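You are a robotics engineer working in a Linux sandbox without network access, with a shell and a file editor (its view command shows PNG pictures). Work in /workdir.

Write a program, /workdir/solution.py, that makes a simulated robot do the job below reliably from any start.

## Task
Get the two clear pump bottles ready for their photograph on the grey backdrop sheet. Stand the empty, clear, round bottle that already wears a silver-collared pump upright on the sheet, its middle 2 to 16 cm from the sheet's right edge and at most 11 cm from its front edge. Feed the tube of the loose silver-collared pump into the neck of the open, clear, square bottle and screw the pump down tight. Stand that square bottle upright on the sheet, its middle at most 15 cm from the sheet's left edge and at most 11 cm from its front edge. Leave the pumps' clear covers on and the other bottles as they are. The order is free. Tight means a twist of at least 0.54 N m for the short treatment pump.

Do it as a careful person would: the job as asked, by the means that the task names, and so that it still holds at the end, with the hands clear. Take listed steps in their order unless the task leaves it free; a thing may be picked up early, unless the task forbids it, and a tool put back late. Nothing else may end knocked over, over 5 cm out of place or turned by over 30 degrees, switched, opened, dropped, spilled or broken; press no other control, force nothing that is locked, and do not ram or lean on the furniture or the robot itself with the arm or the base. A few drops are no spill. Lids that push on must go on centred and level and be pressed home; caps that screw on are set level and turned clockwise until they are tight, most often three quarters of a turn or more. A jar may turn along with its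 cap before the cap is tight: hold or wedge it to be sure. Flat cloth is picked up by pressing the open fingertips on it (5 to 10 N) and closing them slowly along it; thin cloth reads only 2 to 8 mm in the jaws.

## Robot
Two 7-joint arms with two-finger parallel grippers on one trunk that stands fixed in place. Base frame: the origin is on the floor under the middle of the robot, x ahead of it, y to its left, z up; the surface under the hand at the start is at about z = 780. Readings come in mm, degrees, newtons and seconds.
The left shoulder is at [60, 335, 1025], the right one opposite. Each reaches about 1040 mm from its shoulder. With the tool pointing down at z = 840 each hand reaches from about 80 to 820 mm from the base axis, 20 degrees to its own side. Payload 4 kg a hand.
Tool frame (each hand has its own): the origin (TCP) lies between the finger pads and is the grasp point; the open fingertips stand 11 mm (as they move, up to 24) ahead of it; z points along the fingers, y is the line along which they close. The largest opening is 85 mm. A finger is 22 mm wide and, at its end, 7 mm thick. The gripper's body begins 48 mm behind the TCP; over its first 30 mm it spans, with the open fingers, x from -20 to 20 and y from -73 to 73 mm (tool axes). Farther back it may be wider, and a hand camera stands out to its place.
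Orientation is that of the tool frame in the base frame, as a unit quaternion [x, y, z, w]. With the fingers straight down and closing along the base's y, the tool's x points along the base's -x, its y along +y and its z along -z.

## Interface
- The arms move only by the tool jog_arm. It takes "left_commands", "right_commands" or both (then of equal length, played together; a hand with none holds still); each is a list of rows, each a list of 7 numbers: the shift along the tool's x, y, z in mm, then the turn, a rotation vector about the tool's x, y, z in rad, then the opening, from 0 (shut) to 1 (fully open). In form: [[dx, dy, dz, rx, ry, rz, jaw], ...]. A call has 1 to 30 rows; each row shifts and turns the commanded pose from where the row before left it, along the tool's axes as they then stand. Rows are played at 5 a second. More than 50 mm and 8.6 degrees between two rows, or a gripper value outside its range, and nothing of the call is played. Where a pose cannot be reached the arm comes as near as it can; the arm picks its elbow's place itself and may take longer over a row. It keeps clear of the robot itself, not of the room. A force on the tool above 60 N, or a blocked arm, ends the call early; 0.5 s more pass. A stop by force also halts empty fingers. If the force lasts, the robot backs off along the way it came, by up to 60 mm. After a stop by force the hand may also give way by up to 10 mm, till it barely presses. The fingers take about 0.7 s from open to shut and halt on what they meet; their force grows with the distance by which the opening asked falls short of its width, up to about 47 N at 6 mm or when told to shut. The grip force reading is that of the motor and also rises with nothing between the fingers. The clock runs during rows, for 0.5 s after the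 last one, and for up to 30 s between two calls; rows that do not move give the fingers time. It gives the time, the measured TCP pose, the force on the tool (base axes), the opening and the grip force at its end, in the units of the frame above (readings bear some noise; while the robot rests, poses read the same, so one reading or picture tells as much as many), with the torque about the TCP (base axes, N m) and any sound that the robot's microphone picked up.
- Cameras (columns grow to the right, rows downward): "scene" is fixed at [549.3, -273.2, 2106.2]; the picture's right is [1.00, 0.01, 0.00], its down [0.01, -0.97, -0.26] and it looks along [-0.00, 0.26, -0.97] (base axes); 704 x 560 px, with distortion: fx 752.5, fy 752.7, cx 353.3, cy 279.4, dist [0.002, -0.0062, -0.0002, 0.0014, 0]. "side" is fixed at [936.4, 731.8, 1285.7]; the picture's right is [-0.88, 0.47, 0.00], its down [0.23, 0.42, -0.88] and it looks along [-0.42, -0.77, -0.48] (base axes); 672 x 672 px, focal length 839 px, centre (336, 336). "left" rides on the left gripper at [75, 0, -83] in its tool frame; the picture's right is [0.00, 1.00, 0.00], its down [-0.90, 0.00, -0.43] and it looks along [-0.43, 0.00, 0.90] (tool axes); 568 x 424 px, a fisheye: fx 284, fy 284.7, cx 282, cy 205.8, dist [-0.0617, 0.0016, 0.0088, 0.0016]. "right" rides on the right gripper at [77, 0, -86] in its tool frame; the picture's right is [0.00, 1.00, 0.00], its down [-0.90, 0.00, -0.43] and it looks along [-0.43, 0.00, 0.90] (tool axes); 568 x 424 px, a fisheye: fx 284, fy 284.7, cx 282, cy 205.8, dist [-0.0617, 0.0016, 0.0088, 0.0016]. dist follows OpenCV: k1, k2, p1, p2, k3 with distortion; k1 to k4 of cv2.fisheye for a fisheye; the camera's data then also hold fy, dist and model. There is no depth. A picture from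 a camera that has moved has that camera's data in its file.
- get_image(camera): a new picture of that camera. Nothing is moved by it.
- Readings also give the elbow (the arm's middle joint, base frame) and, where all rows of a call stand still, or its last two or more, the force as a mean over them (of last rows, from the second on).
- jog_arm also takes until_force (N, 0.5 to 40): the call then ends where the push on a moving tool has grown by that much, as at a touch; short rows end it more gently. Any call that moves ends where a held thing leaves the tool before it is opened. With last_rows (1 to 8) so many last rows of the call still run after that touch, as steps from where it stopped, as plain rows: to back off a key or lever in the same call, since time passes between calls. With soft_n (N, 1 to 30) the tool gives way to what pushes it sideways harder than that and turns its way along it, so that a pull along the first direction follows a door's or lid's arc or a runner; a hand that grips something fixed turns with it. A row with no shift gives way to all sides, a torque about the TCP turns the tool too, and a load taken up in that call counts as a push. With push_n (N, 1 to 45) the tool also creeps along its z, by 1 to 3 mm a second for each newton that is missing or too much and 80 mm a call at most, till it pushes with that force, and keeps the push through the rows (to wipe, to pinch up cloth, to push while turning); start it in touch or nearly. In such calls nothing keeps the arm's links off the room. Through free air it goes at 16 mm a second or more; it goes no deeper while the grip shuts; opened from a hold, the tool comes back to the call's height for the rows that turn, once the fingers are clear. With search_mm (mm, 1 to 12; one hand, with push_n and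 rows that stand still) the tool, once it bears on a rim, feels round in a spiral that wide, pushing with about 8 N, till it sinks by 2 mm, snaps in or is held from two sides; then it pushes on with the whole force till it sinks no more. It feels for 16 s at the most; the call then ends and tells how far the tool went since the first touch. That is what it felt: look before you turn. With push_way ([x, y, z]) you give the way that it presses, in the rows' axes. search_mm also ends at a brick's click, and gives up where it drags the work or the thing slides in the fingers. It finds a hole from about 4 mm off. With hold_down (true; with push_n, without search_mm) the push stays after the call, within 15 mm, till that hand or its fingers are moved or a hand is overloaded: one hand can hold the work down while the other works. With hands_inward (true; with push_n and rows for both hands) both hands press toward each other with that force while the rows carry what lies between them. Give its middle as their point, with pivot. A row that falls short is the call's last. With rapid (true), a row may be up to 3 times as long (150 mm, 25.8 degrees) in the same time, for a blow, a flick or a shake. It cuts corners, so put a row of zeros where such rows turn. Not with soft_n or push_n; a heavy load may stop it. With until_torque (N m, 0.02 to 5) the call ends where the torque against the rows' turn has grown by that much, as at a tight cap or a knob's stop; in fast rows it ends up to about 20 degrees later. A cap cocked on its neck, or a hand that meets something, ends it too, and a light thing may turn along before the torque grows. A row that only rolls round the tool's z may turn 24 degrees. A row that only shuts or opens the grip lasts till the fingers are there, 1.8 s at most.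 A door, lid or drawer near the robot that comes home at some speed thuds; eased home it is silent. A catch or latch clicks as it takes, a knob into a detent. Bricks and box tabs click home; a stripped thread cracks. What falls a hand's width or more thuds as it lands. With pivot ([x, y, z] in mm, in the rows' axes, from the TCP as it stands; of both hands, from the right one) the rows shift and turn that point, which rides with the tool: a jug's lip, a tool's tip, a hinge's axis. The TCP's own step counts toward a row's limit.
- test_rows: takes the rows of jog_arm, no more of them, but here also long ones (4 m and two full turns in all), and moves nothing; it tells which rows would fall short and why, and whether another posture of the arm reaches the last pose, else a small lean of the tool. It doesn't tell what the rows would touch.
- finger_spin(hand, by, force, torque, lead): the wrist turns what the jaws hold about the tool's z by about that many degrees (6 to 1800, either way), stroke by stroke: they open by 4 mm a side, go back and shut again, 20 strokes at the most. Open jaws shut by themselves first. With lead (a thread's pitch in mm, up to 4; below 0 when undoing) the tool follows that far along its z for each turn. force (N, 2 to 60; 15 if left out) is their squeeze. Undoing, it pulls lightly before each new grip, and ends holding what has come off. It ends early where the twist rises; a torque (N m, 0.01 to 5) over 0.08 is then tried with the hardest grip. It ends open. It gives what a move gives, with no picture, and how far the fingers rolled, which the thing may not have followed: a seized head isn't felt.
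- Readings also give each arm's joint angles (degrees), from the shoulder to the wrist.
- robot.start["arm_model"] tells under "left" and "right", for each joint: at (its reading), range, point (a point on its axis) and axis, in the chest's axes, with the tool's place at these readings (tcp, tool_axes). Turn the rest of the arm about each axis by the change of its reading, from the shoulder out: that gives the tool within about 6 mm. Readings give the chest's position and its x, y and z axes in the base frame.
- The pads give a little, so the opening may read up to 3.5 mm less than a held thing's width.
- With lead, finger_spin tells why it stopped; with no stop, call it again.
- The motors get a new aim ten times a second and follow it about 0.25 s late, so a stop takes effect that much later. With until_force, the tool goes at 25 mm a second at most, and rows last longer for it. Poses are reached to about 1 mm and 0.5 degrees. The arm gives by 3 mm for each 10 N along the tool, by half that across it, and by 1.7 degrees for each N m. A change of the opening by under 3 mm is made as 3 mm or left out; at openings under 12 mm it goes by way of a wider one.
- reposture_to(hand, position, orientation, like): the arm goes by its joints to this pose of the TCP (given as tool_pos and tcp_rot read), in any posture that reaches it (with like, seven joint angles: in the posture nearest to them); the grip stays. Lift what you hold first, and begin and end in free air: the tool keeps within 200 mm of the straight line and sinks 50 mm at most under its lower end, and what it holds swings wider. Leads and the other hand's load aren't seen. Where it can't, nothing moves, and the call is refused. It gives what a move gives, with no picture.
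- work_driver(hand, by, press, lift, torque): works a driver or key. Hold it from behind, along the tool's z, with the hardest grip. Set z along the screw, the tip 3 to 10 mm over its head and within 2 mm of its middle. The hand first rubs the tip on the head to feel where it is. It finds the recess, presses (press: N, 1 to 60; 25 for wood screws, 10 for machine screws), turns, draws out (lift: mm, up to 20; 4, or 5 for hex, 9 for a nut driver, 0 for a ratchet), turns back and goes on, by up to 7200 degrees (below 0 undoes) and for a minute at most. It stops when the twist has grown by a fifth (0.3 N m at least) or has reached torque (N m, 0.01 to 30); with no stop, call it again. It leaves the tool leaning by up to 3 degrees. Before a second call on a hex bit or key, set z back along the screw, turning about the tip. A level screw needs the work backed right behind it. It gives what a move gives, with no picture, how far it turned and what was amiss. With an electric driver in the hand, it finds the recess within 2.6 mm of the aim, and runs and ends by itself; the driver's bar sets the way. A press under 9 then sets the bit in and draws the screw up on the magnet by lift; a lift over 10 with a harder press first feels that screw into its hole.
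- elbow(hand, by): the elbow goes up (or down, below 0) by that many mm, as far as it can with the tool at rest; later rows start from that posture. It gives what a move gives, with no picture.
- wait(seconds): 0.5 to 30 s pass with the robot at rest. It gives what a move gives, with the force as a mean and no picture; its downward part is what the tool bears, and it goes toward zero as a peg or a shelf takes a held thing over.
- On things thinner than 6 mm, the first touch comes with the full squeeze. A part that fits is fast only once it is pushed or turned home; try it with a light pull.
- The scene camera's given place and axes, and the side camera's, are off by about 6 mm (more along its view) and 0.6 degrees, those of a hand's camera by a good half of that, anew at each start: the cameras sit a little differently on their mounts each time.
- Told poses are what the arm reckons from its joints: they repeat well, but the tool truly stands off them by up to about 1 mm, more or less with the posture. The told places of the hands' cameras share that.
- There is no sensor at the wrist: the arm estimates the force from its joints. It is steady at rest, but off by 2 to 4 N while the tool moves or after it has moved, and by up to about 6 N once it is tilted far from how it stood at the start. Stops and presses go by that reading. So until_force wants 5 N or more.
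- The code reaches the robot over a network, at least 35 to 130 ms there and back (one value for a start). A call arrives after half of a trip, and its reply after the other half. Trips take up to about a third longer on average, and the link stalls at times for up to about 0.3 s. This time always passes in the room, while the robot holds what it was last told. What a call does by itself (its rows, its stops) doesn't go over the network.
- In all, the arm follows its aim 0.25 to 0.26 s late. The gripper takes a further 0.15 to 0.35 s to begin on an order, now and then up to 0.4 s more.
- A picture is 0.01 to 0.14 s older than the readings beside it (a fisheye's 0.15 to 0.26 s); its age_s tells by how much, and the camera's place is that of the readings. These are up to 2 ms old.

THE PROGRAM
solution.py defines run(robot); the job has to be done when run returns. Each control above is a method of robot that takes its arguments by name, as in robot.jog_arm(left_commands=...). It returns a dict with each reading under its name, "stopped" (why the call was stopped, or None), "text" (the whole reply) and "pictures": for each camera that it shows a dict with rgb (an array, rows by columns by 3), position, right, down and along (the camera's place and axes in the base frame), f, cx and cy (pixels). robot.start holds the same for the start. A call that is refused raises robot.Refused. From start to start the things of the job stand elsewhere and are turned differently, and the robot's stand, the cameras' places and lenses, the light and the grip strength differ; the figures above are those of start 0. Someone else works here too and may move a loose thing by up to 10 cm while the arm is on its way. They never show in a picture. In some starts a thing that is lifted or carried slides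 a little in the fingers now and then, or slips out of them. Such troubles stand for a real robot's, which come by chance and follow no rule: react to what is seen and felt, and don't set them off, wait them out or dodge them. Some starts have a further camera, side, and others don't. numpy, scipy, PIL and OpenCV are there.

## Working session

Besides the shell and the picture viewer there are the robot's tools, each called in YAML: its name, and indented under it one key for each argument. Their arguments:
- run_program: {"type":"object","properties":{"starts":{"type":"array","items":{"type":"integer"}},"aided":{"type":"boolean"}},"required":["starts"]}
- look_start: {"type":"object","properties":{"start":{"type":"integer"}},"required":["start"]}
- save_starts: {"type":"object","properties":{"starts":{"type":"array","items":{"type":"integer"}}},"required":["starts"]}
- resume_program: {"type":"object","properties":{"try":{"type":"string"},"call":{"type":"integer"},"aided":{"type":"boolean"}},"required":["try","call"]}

Start 0 reads:
time: 0.0
left_tool_pos: [407.6, 212.4, 1133.7]
left_tcp_rot: [0.001, 1.0, 0.0, 0.0]
left_force: [0.0, 0.0, 0.0]
left_torque: [0.0, 0.0, 0.0]
left_finger_gap: 85.1
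left_grasp_force: 0.1
left_joint angles: [3.3, 8.0, -18.1, 82.2, 2.5, 90.2, 158.9]
left_elbow: [117.0, 332.1, 1441.9]
right_tool_pos: [441.2, -128.4, 1039.9]
right_tcp_rot: [0.0, 1.0, 0.0, 0.0]
right_force: [0.0, 0.0, 0.0]
right_torque: [0.0, 0.0, 0.0]
right_finger_gap: 85.1
right_grasp_force: 0.0
right_joint angles: [0.6, 22.1, -39.5, 85.6, 14.2, 77.5, 138.8]
right_elbow: [214.0, -335.0, 1416.1]
chest position: [0.0, -0.1, 1024.8]
chest axes: [[1.0, -0.0002, 0.0], [0.0002, 1.0, 0.0], [0.0, 0.0, 1.0]]
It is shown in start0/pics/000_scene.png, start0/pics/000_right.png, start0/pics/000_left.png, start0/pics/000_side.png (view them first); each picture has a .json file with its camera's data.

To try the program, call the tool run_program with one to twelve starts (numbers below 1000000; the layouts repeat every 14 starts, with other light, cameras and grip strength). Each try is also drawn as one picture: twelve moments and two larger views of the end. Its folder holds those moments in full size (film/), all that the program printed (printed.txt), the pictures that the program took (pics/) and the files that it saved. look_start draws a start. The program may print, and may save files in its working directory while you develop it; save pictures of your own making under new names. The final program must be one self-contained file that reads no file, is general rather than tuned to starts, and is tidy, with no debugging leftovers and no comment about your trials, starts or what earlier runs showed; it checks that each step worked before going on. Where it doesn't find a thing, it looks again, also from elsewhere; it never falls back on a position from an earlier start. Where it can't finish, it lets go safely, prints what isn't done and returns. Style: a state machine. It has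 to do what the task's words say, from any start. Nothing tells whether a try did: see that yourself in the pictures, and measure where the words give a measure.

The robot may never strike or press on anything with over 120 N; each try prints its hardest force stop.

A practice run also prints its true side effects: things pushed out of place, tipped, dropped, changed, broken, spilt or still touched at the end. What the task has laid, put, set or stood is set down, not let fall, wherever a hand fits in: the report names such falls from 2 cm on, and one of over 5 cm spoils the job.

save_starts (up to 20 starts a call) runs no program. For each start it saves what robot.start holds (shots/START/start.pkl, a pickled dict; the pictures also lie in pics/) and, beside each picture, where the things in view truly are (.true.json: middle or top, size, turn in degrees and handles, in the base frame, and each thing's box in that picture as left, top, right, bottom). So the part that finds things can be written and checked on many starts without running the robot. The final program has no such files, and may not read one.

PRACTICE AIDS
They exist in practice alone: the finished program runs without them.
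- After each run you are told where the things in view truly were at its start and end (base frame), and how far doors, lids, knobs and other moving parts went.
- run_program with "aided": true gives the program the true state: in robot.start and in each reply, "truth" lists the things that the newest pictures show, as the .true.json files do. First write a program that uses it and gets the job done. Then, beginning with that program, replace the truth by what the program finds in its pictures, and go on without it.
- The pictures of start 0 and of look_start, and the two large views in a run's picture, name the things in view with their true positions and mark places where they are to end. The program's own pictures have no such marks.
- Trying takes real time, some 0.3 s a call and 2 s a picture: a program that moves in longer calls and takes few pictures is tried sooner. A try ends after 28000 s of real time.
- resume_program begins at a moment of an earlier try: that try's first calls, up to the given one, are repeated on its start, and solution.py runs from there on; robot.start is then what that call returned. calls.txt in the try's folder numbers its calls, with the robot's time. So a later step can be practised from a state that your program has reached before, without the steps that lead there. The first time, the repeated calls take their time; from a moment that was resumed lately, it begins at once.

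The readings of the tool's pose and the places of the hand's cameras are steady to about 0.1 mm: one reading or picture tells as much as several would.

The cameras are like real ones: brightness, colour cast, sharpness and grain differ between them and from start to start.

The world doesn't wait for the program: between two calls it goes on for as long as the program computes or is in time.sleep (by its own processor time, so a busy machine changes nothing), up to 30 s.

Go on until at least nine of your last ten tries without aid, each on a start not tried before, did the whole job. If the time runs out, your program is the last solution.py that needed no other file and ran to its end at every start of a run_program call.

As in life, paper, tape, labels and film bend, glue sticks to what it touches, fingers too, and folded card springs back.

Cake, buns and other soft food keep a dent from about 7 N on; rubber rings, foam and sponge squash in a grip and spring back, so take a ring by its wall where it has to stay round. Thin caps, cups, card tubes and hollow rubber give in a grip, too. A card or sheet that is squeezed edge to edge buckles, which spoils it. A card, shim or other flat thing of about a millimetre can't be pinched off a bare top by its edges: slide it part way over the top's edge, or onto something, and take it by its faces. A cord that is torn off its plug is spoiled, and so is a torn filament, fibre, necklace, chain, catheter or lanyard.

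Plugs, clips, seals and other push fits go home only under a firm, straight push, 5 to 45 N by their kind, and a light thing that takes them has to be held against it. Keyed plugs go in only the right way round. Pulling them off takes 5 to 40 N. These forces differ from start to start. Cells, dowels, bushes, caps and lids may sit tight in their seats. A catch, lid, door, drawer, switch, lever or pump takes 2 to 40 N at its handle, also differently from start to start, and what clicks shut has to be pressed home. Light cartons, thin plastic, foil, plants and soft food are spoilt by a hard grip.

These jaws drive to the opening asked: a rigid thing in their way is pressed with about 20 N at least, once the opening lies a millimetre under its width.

```bash
cd /workdir; ls -laR . | head -50; cat start0/pics/*.json; nproc; free -g; python3 -c "import cv2, scipy, numpy; print(cv2.__version__, scipy.__version__, numpy.__version__)"; pip list 2>/dev/null
```

```text
.:
total 16
drwxr-xr-x  4 agent agent 4096 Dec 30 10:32 .
drwxr-xr-x 22 root  root  4096 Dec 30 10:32 ..
drwxr-xr-x  2 agent agent 4096 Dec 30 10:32 pics
drwxr-xr-x  3 agent agent 4096 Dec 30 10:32 start0

./pics:
total 8
drwxr-xr-x 2 agent agent 4096 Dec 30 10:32 .
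drwxr-xr-x 4 agent agent 4096 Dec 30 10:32 ..

./start0:
total 12
drwxr-xr-x 3 agent agent 4096 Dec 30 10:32 .
drwxr-xr-x 4 agent agent 4096 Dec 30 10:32 ..
drwxr-xr-x 2 agent agent 4096 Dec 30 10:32 pics

./start0/pics:
total 1772
drwxr-xr-x 2 agent agent   4096 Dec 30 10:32 .
drwxr-xr-x 3 agent agent   4096 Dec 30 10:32 ..
-rw-r--r-- 1 agent agent    270 Jan  1  1970 000_left.json
-rw-r--r-- 1 agent agent 324504 Jan  1  1970 000_left.png
-rw-r--r-- 1 agent agent    271 Jan  1  1970 000_right.json
-rw-r--r-- 1 agent agent 299932 Jan  1  1970 000_right.png
-rw-r--r-- 1 agent agent    270 Jan  1  1970 000_scene.json
-rw-r--r-- 1 agent agent 446733 Jan  1  1970 000_scene.png
-rw-r--r-- 1 agent agent    196 Jan  1  1970 000_side.json
-rw-r--r-- 1 agent agent 705889 Jan  1  1970 000_side.png
{"position": [332.6, 213.1, 1216.4], "right": [0.0019, 1.0, 0.0003], "down": [0.9023, -0.0018, 0.4312], "along": [0.4312, -0.0006, -0.9023], "f": 284.0, "cx": 282.0, "cy": 205.8, "fy": 284.7, "dist": [-0.0617, 0.0016, 0.0088, 0.0016], "model": "fisheye", "age_s": 0.187}{"position": [365.1, -127.3, 1126.2], "right": [0.0014, 1.0, 0.0005], "down": [0.9024, -0.0015, 0.4308], "along": [0.4308, -0.0001, -0.9024], "f": 284.0, "cx": 282.0, "cy": 205.8, "fy": 284.7, "dist": [-0.0617, 0.0016, 0.0088, 0.0016], "model": "fisheye", "age_s": 0.225}{"position": [549.3, -273.2, 2106.2], "right": [1.0, 0.0076, 0.0], "down": [0.0073, -0.9653, -0.2612], "along": [-0.002, 0.2612, -0.9653], "f": 752.5, "cx": 353.3, "cy": 279.4, "fy": 752.7, "dist": [0.002, -0.0062, -0.0002, 0.0014, 0], "model": "radial", "age_s": 0.113}{"position": [936.4, 731.8, 1285.7], "right": [-0.8807, 0.4737, 0.0], "down": [0.2279, 0.4237, -0.8767], "along": [-0.4153, -0.7721, -0.4811], "f": 839.4, "cx": 336.0, "cy": 336.0, "age_s": 0.116}2
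               total        used        free      shared  buff/cache   available
Mem:               3           0           3           0           0           3
Swap:              0           0           0
4.12.0 1.16.1 2.3.5
```

View /workdir/start0/pics/000_scene.png

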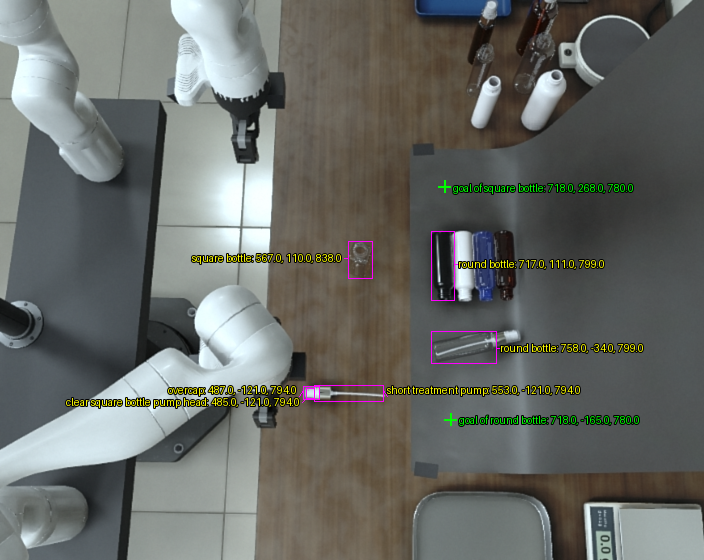

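View /workdir/start0/pics/000_side.png

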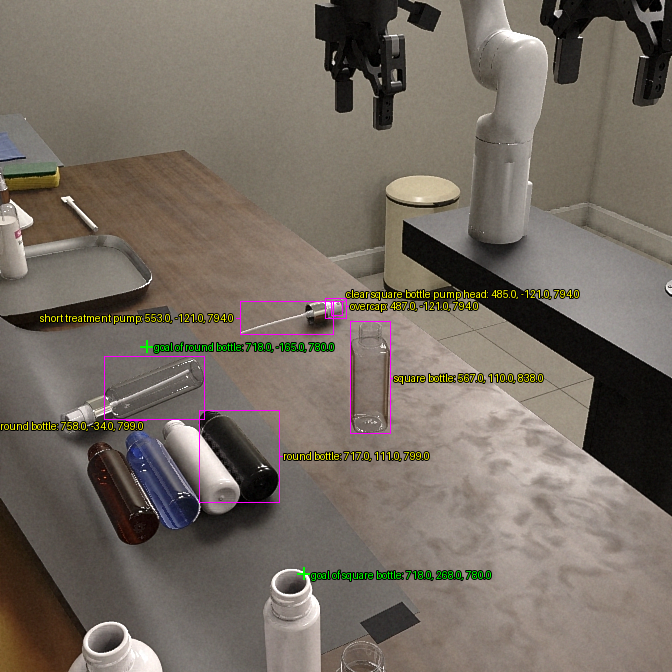

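View /workdir/start0/pics/000_left.png

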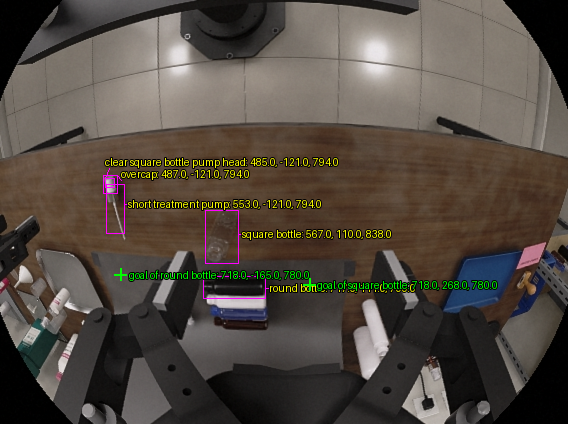

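View /workdir/start0/pics/000_right.png

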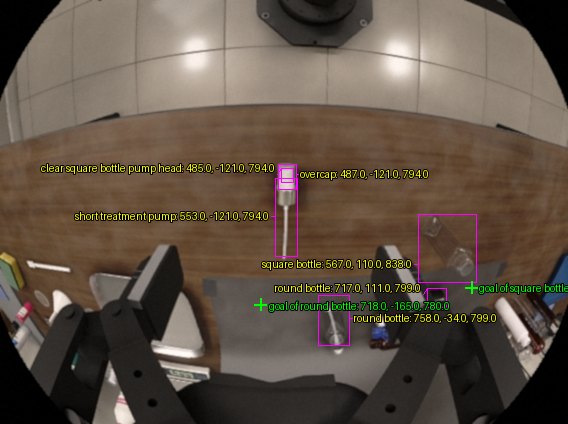

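save_starts:
  starts: [0,1,2,3,4,5,6,7,8,9,10,11,12,13]

```text
shots/0: start.pkl, pics/000_scene.true.json, pics/000_right.true.json, pics/000_left.true.json, pics/000_side.true.json
shots/1: start.pkl, pics/000_scene.true.json, pics/000_right.true.json, pics/000_left.true.json, pics/000_side.true.json
shots/2: start.pkl, pics/000_scene.true.json, pics/000_right.true.json, pics/000_left.true.json, pics/000_side.true.json
shots/3: start.pkl, pics/000_scene.true.json, pics/000_right.true.json, pics/000_left.true.json, pics/000_side.true.json
shots/4: start.pkl, pics/000_scene.true.json, pics/000_right.true.json, pics/000_left.true.json, pics/000_side.true.json
shots/5: start.pkl, pics/000_scene.true.json, pics/000_right.true.json, pics/000_left.true.json, pics/000_side.true.json
shots/6: start.pkl, pics/000_scene.true.json, pics/000_right.true.json, pics/000_left.true.json, pics/000_side.true.json
shots/7: start.pkl, pics/000_scene.true.json, pics/000_right.true.json, pics/000_left.true.json, pics/000_side.true.json
shots/8: start.pkl, pics/000_scene.true.json, pics/000_right.true.json, pics/000_left.true.json, pics/000_side.true.json
shots/9: start.pkl, pics/000_scene.true.json, pics/000_right.true.json, pics/000_left.true.json, pics/000_side.true.json
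shots/10: start.pkl, pics/000_scene.true.json, pics/000_right.true.json, pics/000_left.true.json, pics/000_side.true.json
shots/11: start.pkl, pics/000_scene.true.json, pics/000_right.true.json, pics/000_left.true.json, pics/000_side.true.json
shots/12: start.pkl, pics/000_scene.true.json, pics/000_right.true.json, pics/000_left.true.json, pics/000_side.true.json
shots/13: start.pkl, pics/000_scene.true.json, pics/000_right.true.json, pics/000_left.true.json, pics/000_side.true.json
```

```bash
cd /workdir; ls -R shots/0 shots/1; cat shots/0/pics/000_scene.true.json; echo; python3 -c "
import pickle
d=pickle.load(open('shots/0/start.pkl','rb'))
for k,v in d.items():
    if k=='pictures':
        for c,p in v.items(): print(c,{a:(b.shape if hasattr(b,'shape') and a=='rgb' else b) for a,b in p.items()})
    else: print(k,repr(v)[:3000])
"
```

```text
shots/0:
pics
start.pkl

shots/0/pics:
000_left.json
000_left.png
000_left.true.json
000_right.json
000_right.png
000_right.true.json
000_scene.json
000_scene.png
000_scene.true.json
000_side.json
000_side.png
000_side.true.json

shots/1:
pics
start.pkl

shots/1/pics:
000_left.json
000_left.png
000_left.true.json
000_right.json
000_right.png
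000_right.true.json
000_scene.json
000_scene.png
000_scene.true.json
000_side.json
000_side.png
000_side.true.json
{"time_s": 0.0, "things": [{"name": "round bottle", "centre": [758.0, -34.0, 799.0], "size": [38.0, 38.0, 125.0], "yaw": 103.0, "tilt": 90, "foot_top_z": [777.0, 821.0], "box": [431, 331, 496, 363]}, {"name": "backdrop's right end", "top": [718.0, -165.0, 780.0], "size": [140.0, 104.0], "yaw": -90.0}, {"name": "square bottle", "centre": [567.0, 110.0, 838.0], "size": [36.0, 36.0, 116.0], "yaw": 72.0, "tilt": 0, "foot_top_z": [780.0, 896.0], "box": [348, 241, 372, 278]}, {"name": "backdrop's left end", "top": [718.0, 268.0, 780.0], "size": [136.0, 104.0], "yaw": -90.0}, {"name": "overcap", "centre": [487.0, -121.0, 794.0], "size": [22.0, 22.0, 27.0], "yaw": -89.0, "tilt": 90, "foot_top_z": [782.0, 805.0], "box": [303, 386, 319, 399]}, {"name": "clear square bottle pump head", "centre": [485.0, -121.0, 794.0], "handles": [[477.0, -121.0, 794.0]], "moves": "slides", "axis": [1.0, 0.0, 0.0], "now": -0.0, "shut_open": [0.0, 5.0], "box": [306, 388, 314, 398]}, {"name": "short treatment pump", "centre": [553.0, -121.0, 794.0], "size": [27.0, 27.0, 123.0], "yaw": -89.0, "tilt": 90, "foot_top_z": [779.0, 808.0], "box": [314, 385, 383, 401]}, {"name": "round bottle", "centre": [717.0, 111.0, 799.0], "size": [38.0, 38.0, 125.0], "yaw": 2.0, "tilt": 90, "foot_top_z": [777.0, 821.0], "box": [431, 231, 454, 300]}]}
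stopped None
text 'time: 0.0\nleft_tool_pos: [407.6, 212.4, 1133.7]\nleft_tcp_rot: [0.001, 1.0, 0.0, 0.0]\nleft_force: [0.0, 0.0, 0.0]\nleft_torque: [0.0, 0.0, 0.0]\nleft_finger_gap: 85.1\nleft_grasp_force: 0.1\nleft_joint angles: [3.3, 8.0, -18.1, 82.2, 2.5, 90.2, 158.9]\nleft_elbow: [117.0, 332.1, 1441.9]\nright_tool_pos: [441.2, -128.4, 1039.9]\nright_tcp_rot: [0.0, 1.0, 0.0, 0.0]\nright_force: [0.0, 0.0, 0.0]\nright_torque: [0.0, 0.0, 0.0]\nright_finger_gap: 85.1\nright_grasp_force: 0.0\nright_joint angles: [0.6, 22.1, -39.5, 85.6, 14.2, 77.5, 138.8]\nright_elbow: [214.0, -335.0, 1416.1]\nchest position: [0.0, -0.1, 1024.8]\nchest axes: [[1.0, -0.0002, 0.0], [0.0002, 1.0, 0.0], [0.0, 0.0, 1.0]]'
time 0.0
left_tool_pos [407.6, 212.4, 1133.7]
left_tcp_rot [0.001, 1.0, 0.0, 0.0]
left_force [0.0, 0.0, 0.0]
left_torque [0.0, 0.0, 0.0]
left_finger_gap 85.1
left_grasp_force 0.1
left_joint angles [3.3, 8.0, -18.1, 82.2, 2.5, 90.2, 158.9]
left_elbow [117.0, 332.1, 1441.9]
right_tool_pos [441.2, -128.4, 1039.9]
right_tcp_rot [0.0, 1.0, 0.0, 0.0]
right_force [0.0, 0.0, 0.0]
right_torque [0.0, 0.0, 0.0]
right_finger_gap 85.1
right_grasp_force 0.0
right_joint angles [0.6, 22.1, -39.5, 85.6, 14.2, 77.5, 138.8]
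right_elbow [214.0, -335.0, 1416.1]
chest position [0.0, -0.1, 1024.8]
chest axes [[1.0, -0.0002, 0.0], [0.0002, 1.0, 0.0], [0.0, 0.0, 1.0]]
scene {'position': array([ 549.3, -273.2, 2106.2]), 'right': array([1.    , 0.0076, 0.    ]), 'down': array([ 0.0073, -0.9653, -0.2612]), 'along': array([-0.002 ,  0.2612, -0.9653]), 'f': 752.5, 'cx': 353.3, 'cy': 279.4, 'fy': 752.7, 'dist': array([ 0.002 , -0.0062, -0.0002,  0.0014,  0.    ]), 'model': 'radial', 'age_s': 0.113, 'rgb': (560, 704, 3)}
right {'position': array([ 365.1, -127.3, 1126.2]), 'right': array([1.4e-03, 1.0e+00, 5.0e-04]), 'down': array([ 0.9024, -0.0015,  0.4308]), 'along': array([ 4.308e-01, -1.000e-04, -9.024e-01]), 'f': 284.0, 'cx': 282.0, 'cy': 205.8, 'fy': 284.7, 'dist': array([-0.0617,  0.0016,  0.0088,  0.0016]), 'model': 'fisheye', 'age_s': 0.225, 'rgb': (424, 568, 3)}
left {'position': array([ 332.6,  213.1, 1216.4]), 'right': array([1.9e-03, 1.0e+00, 3.0e-04]), 'down': array([ 0.9023, -0.0018,  0.4312]), 'along': array([ 4.312e-01, -6.000e-04, -9.023e-01]), 'f': 284.0, 'cx': 282.0, 'cy': 205.8, 'fy': 284.7, 'dist': array([-0.0617,  0.0016,  0.0088,  0.0016]), 'model': 'fisheye', 'age_s': 0.187, 'rgb': (424, 568, 3)}
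side {'position': array([ 936.4,  731.8, 1285.7]), 'right': array([-0.8807,  0.4737,  0.    ]), 'down': array([ 0.2279,  0.4237, -0.8767]), 'along': array([-0.4153, -0.7721, -0.4811]), 'f': 839.4, 'cx': 336.0, 'cy': 336.0, 'age_s': 0.116, 'rgb': (672, 672, 3)}
arm_model {'left': {'at': [3.29, 7.99, -18.08, 82.19, 2.47, 90.17, 158.86], 'range': [[-175.0, 175.0], [-126.0, 126.0], [-175.0, 175.0], [2.0, 145.0], [-175.0, 175.0], [-117.0, 117.0], [-175.0, 175.0]], 'point': [[60.0, 330.0, -128.4], [60.3, 335.4, 0.0], [89.9, 340.1, 208.3], [116.7, 332.4, 417.0], [308.8, 251.2, 418.0], [407.5, 212.7, 418.4], [407.5, 212.5, 250.9]], 'axis': [[0.0, 0.0, -1.0], [0.0573, 0.9984, 0.0], [0.1387, -0.008, 0.9903], [0.3613, 0.9315, -0.0431], [0.9324, -0.3615, 0.0037], [0.3615, 0.9324, 0.0], [0.0007, -0.0002, -1.0]], 'slides': [False, False, False, False, False, False, False], 'tcp': [407.6, 212.5, 108.9], 'tool_axes': [[-1.0, 0.0009, -0.0007], [0.0009, 1.0, -0.0002], [0.0007, -0.0002, -1.0]]}, 'right': {'at': [0.61, 22.07, -39.54, 85.56, 14.18, 77.48, 138.82], 'range': [[-175.0, 175.0], [-126.0, 126.0], [-175.0, 175.0], [2.0, 145.0], [-175.0, 175.0], [-117.0, 117.0], [-175.0, 175.0]], 'point': [[60.0, -330.0, -128.4], [60.1, -335.4, 0.0], [139.2, -340.9, 195.0], [214.4, -335.2, 391.4], [363.8, -196.4, 347.7], [441.5, -128.2, 324.7], [441.4, -128.1, 157.3]], 'axis': [[0.0, 0.0, 1.0], [-0.0106, 0.9999, 0.0], [-0.3758, -0.004, -0.9267], [-0.598, 0.7649, 0.2392], [-0.7349, -0.6425, 0.2171], [-0.6582, 0.7529, 0.0], [0.0003, 0.0003, 1.0]], 'slides': [False, False, False, False, False, False, False], 'tcp': [441.3, -128.2, 15.2], 'tool_axes': [[-1.0, 0.0003, 0.0003], [0.0003, 1.0, -0.0003], [-0.0003, -0.0003, -1.0]]}}
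```

```bash
cd /workdir; python3 -c "
import json,pickle
for s in range(14):
    d=pickle.load(open(f'shots/{s}/start.pkl','rb'))
    print('==',s,list(d['pictures']), d['left_tool_pos'], d['right_tool_pos'], d['pictures']['scene']['position'], d['pictures']['scene']['f'], d['pictures']['scene']['rgb'].shape, d['chest position'])
    t=json.load(open(f'shots/{s}/pics/000_scene.true.json'))
    for th in t['things']:
        print('   ',th['name'],th.get('centre',th.get('top')),th.get('size'),th.get('yaw'),th.get('tilt'),th.get('axis',''))
"
python3 -c "
from PIL import Image
import numpy as np
for k,rng in enumerate([range(0,6),range(6,12),range(12,14)]):
    ims=[Image.open(f'shots/{s}/pics/000_scene.png').convert('RGB') for s in rng]
    W=704;H=560
    M=Image.new('RGB',(W*3,H*2))
    for i,im in enumerate(ims): M.paste(im,((i%3)*W,(i//3)*H))
    M.save(f'/tmp/m{k}.png')
"
```

```text
== 0 ['scene', 'right', 'left', 'side'] [407.6, 212.4, 1133.7] [441.2, -128.4, 1039.9] [ 549.3 -273.2 2106.2] 752.5 (560, 704, 3) [0.0, -0.1, 1024.8]
    round bottle [758.0, -34.0, 799.0] [38.0, 38.0, 125.0] 103.0 90 
    backdrop's right end [718.0, -165.0, 780.0] [140.0, 104.0] -90.0 None 
    square bottle [567.0, 110.0, 838.0] [36.0, 36.0, 116.0] 72.0 0 
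    backdrop's left end [718.0, 268.0, 780.0] [136.0, 104.0] -90.0 None 
    overcap [487.0, -121.0, 794.0] [22.0, 22.0, 27.0] -89.0 90 
    clear square bottle pump head [485.0, -121.0, 794.0] None None None [1.0, 0.0, 0.0]
    short treatment pump [553.0, -121.0, 794.0] [27.0, 27.0, 123.0] -89.0 90 
    round bottle [717.0, 111.0, 799.0] [38.0, 38.0, 125.0] 2.0 90 
== 1 ['scene', 'right', 'left', 'side'] [433.5, 153.5, 1084.0] [403.9, -219.8, 1128.3] [ 674.6   21.7 1793.5] 724.1 (560, 704, 3) [0.1, -0.0, 1024.6]
    round bottle [758.0, -84.0, 799.0] [38.0, 38.0, 125.0] 103.0 90 
    backdrop's right end [718.0, -215.0, 780.0] [140.0, 104.0] -90.0 None 
    square bottle [573.0, 49.0, 838.0] [36.0, 36.0, 116.0] 141.0 0 
    backdrop's left end [718.0, 218.0, 780.0] [136.0, 104.0] -90.0 None 
    overcap [487.0, -154.0, 793.0] [22.0, 22.0, 27.0] -90.0 90 
    clear square bottle pump head [485.0, -154.0, 793.0] None None None [1.0, 0.0, 0.0]
    short treatment pump [553.0, -154.0, 793.0] [27.0, 27.0, 123.0] -90.0 90 
    round bottle [717.0, 61.0, 799.0] [38.0, 38.0, 125.0] 2.0 90 
    round bottle [755.0, 61.0, 799.0] [38.0, 38.0, 125.0] 2.0 90 
== 2 ['scene', 'right', 'left', 'side'] [421.8, 183.7, 1128.8] [477.0, -260.7, 1074.9] [ 613.5  256.3 2126.9] 752.5 (560, 704, 3) [0.1, 0.0, 1024.7]
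    round bottle [758.0, -84.0, 799.0] [38.0, 38.0, 125.0] 103.0 90 
    backdrop's right end [718.0, -215.0, 780.0] [140.0, 104.0] -90.0 None 
    square bottle [550.0, 62.0, 838.0] [36.0, 36.0, 116.0] 9.0 0 
    backdrop's left end [718.0, 218.0, 780.0] [136.0, 104.0] -90.0 None 
    clear square bottle pump head [485.0, -171.0, 794.0] None None None [1.0, 0.0, 0.0]
    overcap [487.0, -171.0, 794.0] [22.0, 22.0, 27.0] -89.0 90 
    short treatment pump [553.0, -171.0, 794.0] [27.0, 27.0, 123.0] -89.0 90 
    overcap [827.0, -497.0, 927.0] [22.0, 22.0, 27.0] -90.0 0 
    clear lotion sample bottle pump head [827.0, -497.0, 929.0] None None None [0.0, 0.0, -1.0]
== 3 ['scene', 'right', 'left', 'side'] [363.7, 96.6, 1136.6] [419.1, -189.8, 1127.2] [ 750.1  -40.1 1792.2] 664.0 (560, 704, 3) [0.3, -0.1, 1025.0]
    round bottle [808.0, -134.0, 799.0] [38.0, 38.0, 125.0] 103.0 90 
    backdrop's right end [768.0, -265.0, 780.0] [140.0, 104.0] -90.0 None 
    square bottle [611.0, 15.0, 838.0] [36.0, 36.0, 116.0] 99.0 0 
    backdrop's left end [768.0, 168.0, 780.0] [136.0, 104.0] -90.0 None 
    overcap [537.0, -221.0, 794.0] [22.0, 22.0, 27.0] -89.0 90 
    clear square bottle pump head [535.0, -221.0, 794.0] None None None [1.0, 0.0, 0.0]
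    short treatment pump [603.0, -221.0, 794.0] [27.0, 27.0, 123.0] -89.0 90 
== 4 ['scene', 'right', 'left', 'side'] [441.8, 127.7, 1095.6] [417.8, -191.7, 1093.4] [ 734.3    8.8 1798. ] 682.8 (560, 704, 3) [0.1, 0.0, 1024.8]
    round bottle [808.0, -84.0, 799.0] [38.0, 38.0, 125.0] 103.0 90 
    backdrop's right end [768.0, -215.0, 780.0] [140.0, 104.0] -90.0 None 
    square bottle [594.0, 42.0, 838.0] [36.0, 36.0, 116.0] -5.0 0 
    backdrop's left end [768.0, 218.0, 780.0] [136.0, 104.0] -90.0 None 
    overcap [537.0, -154.0, 793.0] [22.0, 22.0, 27.0] -90.0 90 
    clear square bottle pump head [535.0, -154.0, 793.0] None None None [1.0, 0.0, 0.0]
    short treatment pump [603.0, -154.0, 793.0] [27.0, 27.0, 123.0] -90.0 90 
    round bottle [767.0, 61.0, 799.0] [38.0, 38.0, 125.0] 2.0 90 
== 5 ['scene', 'right', 'left', 'side'] [441.9, 129.5, 1059.6] [492.5, -230.5, 1050.7] [ 704.9   21.1 1785.9] 745.7 (560, 704, 3) [-0.2, 0.1, 1024.9]
    round bottle [758.0, -134.0, 799.0] [38.0, 38.0, 125.0] 103.0 90 
    backdrop's right end [718.0, -265.0, 780.0] [140.0, 104.0] -90.0 None 
    square bottle [575.0, -12.0, 838.0] [36.0, 36.0, 116.0] -114.0 0 
    backdrop's left end [718.0, 168.0, 780.0] [136.0, 104.0] -90.0 None 
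    clear square bottle pump head [485.0, -204.0, 793.0] None None None [1.0, 0.0, 0.0]
    overcap [487.0, -204.0, 793.0] [22.0, 22.0, 27.0] -90.0 90 
    short treatment pump [553.0, -204.0, 793.0] [27.0, 27.0, 123.0] -90.0 90 
    round bottle [717.0, 11.0, 799.0] [38.0, 38.0, 125.0] 2.0 90 
    treatment pump [768.0, -131.0, 799.0] [27.0, 27.0, 132.0] 103.0 90 
    round bottle [755.0, 11.0, 799.0] [38.0, 38.0, 125.0] 2.0 90 
    clear round bottle pump head [839.0, -115.0, 799.0] None None None [-0.97, -0.22, 0.0]
    overcap [837.0, -116.0, 799.0] [22.0, 22.0, 27.0] 103.0 90 
    slim bottle [795.0, 310.0, 854.0] [33.0, 33.0, 148.0] -90.0 0 
== 6 ['scene', 'right', 'left', 'side'] [441.1, 132.1, 1051.4] [457.5, -294.1, 1098.7] [ 509.5  -99.4 1797.8] 716.3 (560, 704, 3) [-0.1, -0.0, 1024.8]
    round bottle [808.0, -134.0, 799.0] [38.0, 38.0, 125.0] 103.0 90 
    backdrop's right end [768.0, -265.0, 780.0] [140.0, 104.0] -90.0 None 
    square bottle [600.0, 16.0, 838.0] [36.0, 36.0, 116.0] -29.0 0 
    backdrop's left end [768.0, 168.0, 780.0] [136.0, 104.0] -90.0 None 
    overcap [537.0, -204.0, 793.0] [22.0, 22.0, 27.0] -90.0 90 
    clear square bottle pump head [535.0, -204.0, 793.0] None None None [1.0, 0.0, 0.0]
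    short treatment pump [603.0, -204.0, 793.0] [27.0, 27.0, 123.0] -90.0 90 
    round bottle [767.0, 11.0, 799.0] [38.0, 38.0, 125.0] 2.0 90 
== 7 ['scene', 'right', 'left', 'side'] [421.5, 183.0, 1097.6] [419.1, -189.6, 1105.2] [ 691.3   83.5 1788.1] 637.3 (560, 704, 3) [-0.1, -0.1, 1024.7]
    round bottle [758.0, -84.0, 799.0] [38.0, 38.0, 125.0] 103.0 90 
    backdrop's right end [718.0, -215.0, 780.0] [140.0, 104.0] -90.0 None 
    square bottle [569.0, 60.0, 838.0] [36.0, 36.0, 116.0] -134.0 0 
    backdrop's left end [718.0, 218.0, 780.0] [136.0, 104.0] -90.0 None 
    overcap [487.0, -171.0, 794.0] [22.0, 22.0, 27.0] -89.0 90 
    clear square bottle pump head [485.0, -171.0, 794.0] None None None [1.0, 0.0, 0.0]
    short treatment pump [553.0, -171.0, 794.0] [27.0, 27.0, 123.0] -89.0 90 
    round bottle [717.0, 61.0, 799.0] [38.0, 38.0, 125.0] 2.0 90 
== 8 ['scene', 'right', 'left', 'side'] [452.4, 83.9, 1037.8] [401.9, -224.5, 1118.9] [ 439.8   -9.1 1800.4] 519.9 (560, 704, 3) [-0.1, 0.0, 1024.9]
    round bottle [708.0, -134.0, 799.0] [38.0, 38.0, 125.0] 103.0 90 
    backdrop's right end [668.0, -265.0, 780.0] [140.0, 104.0] -90.0 None 
    square bottle [503.0, 6.0, 838.0] [36.0, 36.0, 116.0] 121.0 0 
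    backdrop's left end [668.0, 168.0, 780.0] [136.0, 104.0] -90.0 None 
    overcap [437.0, -221.0, 794.0] [22.0, 22.0, 27.0] -89.0 90 
    clear square bottle pump head [435.0, -221.0, 794.0] None None None [1.0, 0.0, 0.0]
    round bottle [667.0, 11.0, 799.0] [38.0, 38.0, 125.0] 2.0 90 
    short treatment pump [503.0, -221.0, 794.0] [27.0, 27.0, 123.0] -89.0 90 
    round bottle [705.0, 11.0, 799.0] [38.0, 38.0, 125.0] 2.0 90 
    round bottle [743.0, 12.0, 799.0] [38.0, 38.0, 125.0] 1.0 90 
    round bottle [780.0, 14.0, 799.0] [38.0, 38.0, 125.0] -179.0 90 
    slim bottle [745.0, 310.0, 854.0] [33.0, 33.0, 148.0] -90.0 0 
    treatment pump [718.0, -131.0, 799.0] [27.0, 27.0, 132.0] 103.0 90 
    slim bottle [735.0, 375.0, 854.0] [33.0, 33.0, 148.0] -90.0 0 
== 9 ['scene', 'right', 'left', 'side'] [441.3, 129.7, 1080.8] [404.9, -218.2, 1134.4] [ 720.3 -270.7 1740.6] 580.8 (560, 704, 3) [-0.1, 0.2, 1024.5]
    round bottle [758.0, -84.0, 799.0] [38.0, 38.0, 125.0] 103.0 90 
    backdrop's right end [718.0, -215.0, 780.0] [140.0, 104.0] -90.0 None 
    square bottle [575.0, 68.0, 838.0] [36.0, 36.0, 116.0] -74.0 0 
    backdrop's left end [718.0, 218.0, 780.0] [136.0, 104.0] -90.0 None 
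    overcap [487.0, -171.0, 794.0] [22.0, 22.0, 27.0] -89.0 90 
    clear square bottle pump head [485.0, -171.0, 794.0] None None None [1.0, 0.0, 0.0]
    short treatment pump [553.0, -171.0, 794.0] [27.0, 27.0, 123.0] -89.0 90 
    round bottle [717.0, 61.0, 799.0] [38.0, 38.0, 125.0] 2.0 90 
    round bottle [755.0, 61.0, 799.0] [38.0, 38.0, 125.0] 2.0 90 
== 10 ['scene', 'right', 'left', 'side'] [437.9, 141.3, 1058.2] [426.3, -172.5, 1064.0] [ 700.3  -58.4 2142. ] 752.5 (560, 704, 3) [-0.0, 0.1, 1024.9]
    round bottle [758.0, -84.0, 799.0] [38.0, 38.0, 125.0] 103.0 90 
    backdrop's right end [718.0, -215.0, 780.0] [140.0, 104.0] -90.0 None 
    square bottle [571.0, 68.0, 838.0] [36.0, 36.0, 116.0] 26.0 0 
    backdrop's left end [718.0, 218.0, 780.0] [136.0, 104.0] -90.0 None 
    overcap [487.0, -154.0, 793.0] [22.0, 22.0, 27.0] -90.0 90 
    clear square bottle pump head [485.0, -154.0, 793.0] None None None [1.0, 0.0, 0.0]
    short treatment pump [553.0, -154.0, 793.0] [27.0, 27.0, 123.0] -90.0 90 
    round bottle [717.0, 61.0, 799.0] [38.0, 38.0, 125.0] 2.0 90 
    round bottle [755.0, 61.0, 799.0] [38.0, 38.0, 125.0] 2.0 90 
    round bottle [793.0, 62.0, 799.0] [38.0, 38.0, 125.0] 1.0 90 
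== 11 ['scene', 'right', 'left', 'side'] [417.4, 193.7, 1107.1] [490.5, -233.9, 1036.2] [ 797.8  -52.3 1767.1] 627.2 (560, 704, 3) [0.1, -0.1, 1024.8]
    round bottle [758.0, -84.0, 799.0] [38.0, 38.0, 125.0] 103.0 90 
    backdrop's right end [718.0, -215.0, 780.0] [140.0, 104.0] -90.0 None 
    square bottle [577.0, 70.0, 838.0] [36.0, 36.0, 116.0] -90.0 0 
    backdrop's left end [718.0, 218.0, 780.0] [136.0, 104.0] -90.0 None 
    clear square bottle pump head [485.0, -171.0, 794.0] None None None [1.0, 0.0, 0.0]
    overcap [487.0, -171.0, 794.0] [22.0, 22.0, 27.0] -89.0 90 
    short treatment pump [553.0, -171.0, 794.0] [27.0, 27.0, 123.0] -89.0 90 
    treatment pump [768.0, -81.0, 799.0] [27.0, 27.0, 132.0] 103.0 90 
    drip tray [775.0, -445.0, 791.0] [228.0, 228.0, 21.0] -90.0 0 
    overcap [827.0, -497.0, 927.0] [22.0, 22.0, 27.0] -90.0 0 
    clear lotion sample bottle pump head [827.0, -497.0, 929.0] None None None [0.0, 0.0, -1.0]
    round bottle [717.0, 61.0, 799.0] [38.0, 38.0, 125.0] 2.0 90 
    treatment pump [827.0, -497.0, 857.0] [27.0, 27.0, 132.0] -90.0 0 
== 12 ['scene', 'right', 'left', 'side'] [435.1, 148.4, 1126.7] [466.4, -279.0, 1088.0] [ 392.7   90.6 1780.2] 634.9 (560, 704, 3) [0.1, -0.0, 1024.8]
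    round bottle [708.0, -134.0, 799.0] [38.0, 38.0, 125.0] 103.0 90 
    backdrop's right end [668.0, -265.0, 780.0] [140.0, 104.0] -90.0 None 
    square bottle [514.0, 7.0, 838.0] [36.0, 36.0, 116.0] 20.0 0 
    backdrop's left end [668.0, 168.0, 780.0] [136.0, 104.0] -90.0 None 
    short treatment pump [503.0, -221.0, 794.0] [27.0, 27.0, 123.0] -89.0 90 
    clear square bottle pump head [435.0, -221.0, 794.0] None None None [1.0, 0.0, 0.0]
    overcap [437.0, -221.0, 794.0] [22.0, 22.0, 27.0] -89.0 90 
    round bottle [667.0, 11.0, 799.0] [38.0, 38.0, 125.0] 2.0 90 
    overcap [777.0, -547.0, 927.0] [22.0, 22.0, 27.0] -90.0 0 
    clear lotion sample bottle pump head [777.0, -547.0, 929.0] None None None [0.0, 0.0, -1.0]
    treatment pump [718.0, -131.0, 799.0] [27.0, 27.0, 132.0] 103.0 90 
    round bottle [705.0, 11.0, 799.0] [38.0, 38.0, 125.0] 2.0 90 
    slim bottle [745.0, 310.0, 854.0] [33.0, 33.0, 148.0] -90.0 0 
== 13 ['scene', 'right', 'left', 'side'] [440.1, 134.0, 1090.5] [431.3, -160.1, 1081.6] [ 684.4   86.6 1794.4] 682.5 (560, 704, 3) [0.1, 0.0, 1024.8]
    round bottle [758.0, -84.0, 799.0] [38.0, 38.0, 125.0] 103.0 90 
    backdrop's right end [718.0, -215.0, 780.0] [140.0, 104.0] -90.0 None 
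    square bottle [540.0, 39.0, 838.0] [36.0, 36.0, 116.0] 141.0 0 
    backdrop's left end [718.0, 218.0, 780.0] [136.0, 104.0] -90.0 None 
    overcap [487.0, -171.0, 794.0] [22.0, 22.0, 27.0] -89.0 90 
    clear square bottle pump head [485.0, -171.0, 794.0] None None None [1.0, 0.0, 0.0]
    short treatment pump [553.0, -171.0, 794.0] [27.0, 27.0, 123.0] -89.0 90 
    round bottle [717.0, 61.0, 799.0] [38.0, 38.0, 125.0] 2.0 90 
    round bottle [755.0, 61.0, 799.0] [38.0, 38.0, 125.0] 2.0 90 
```

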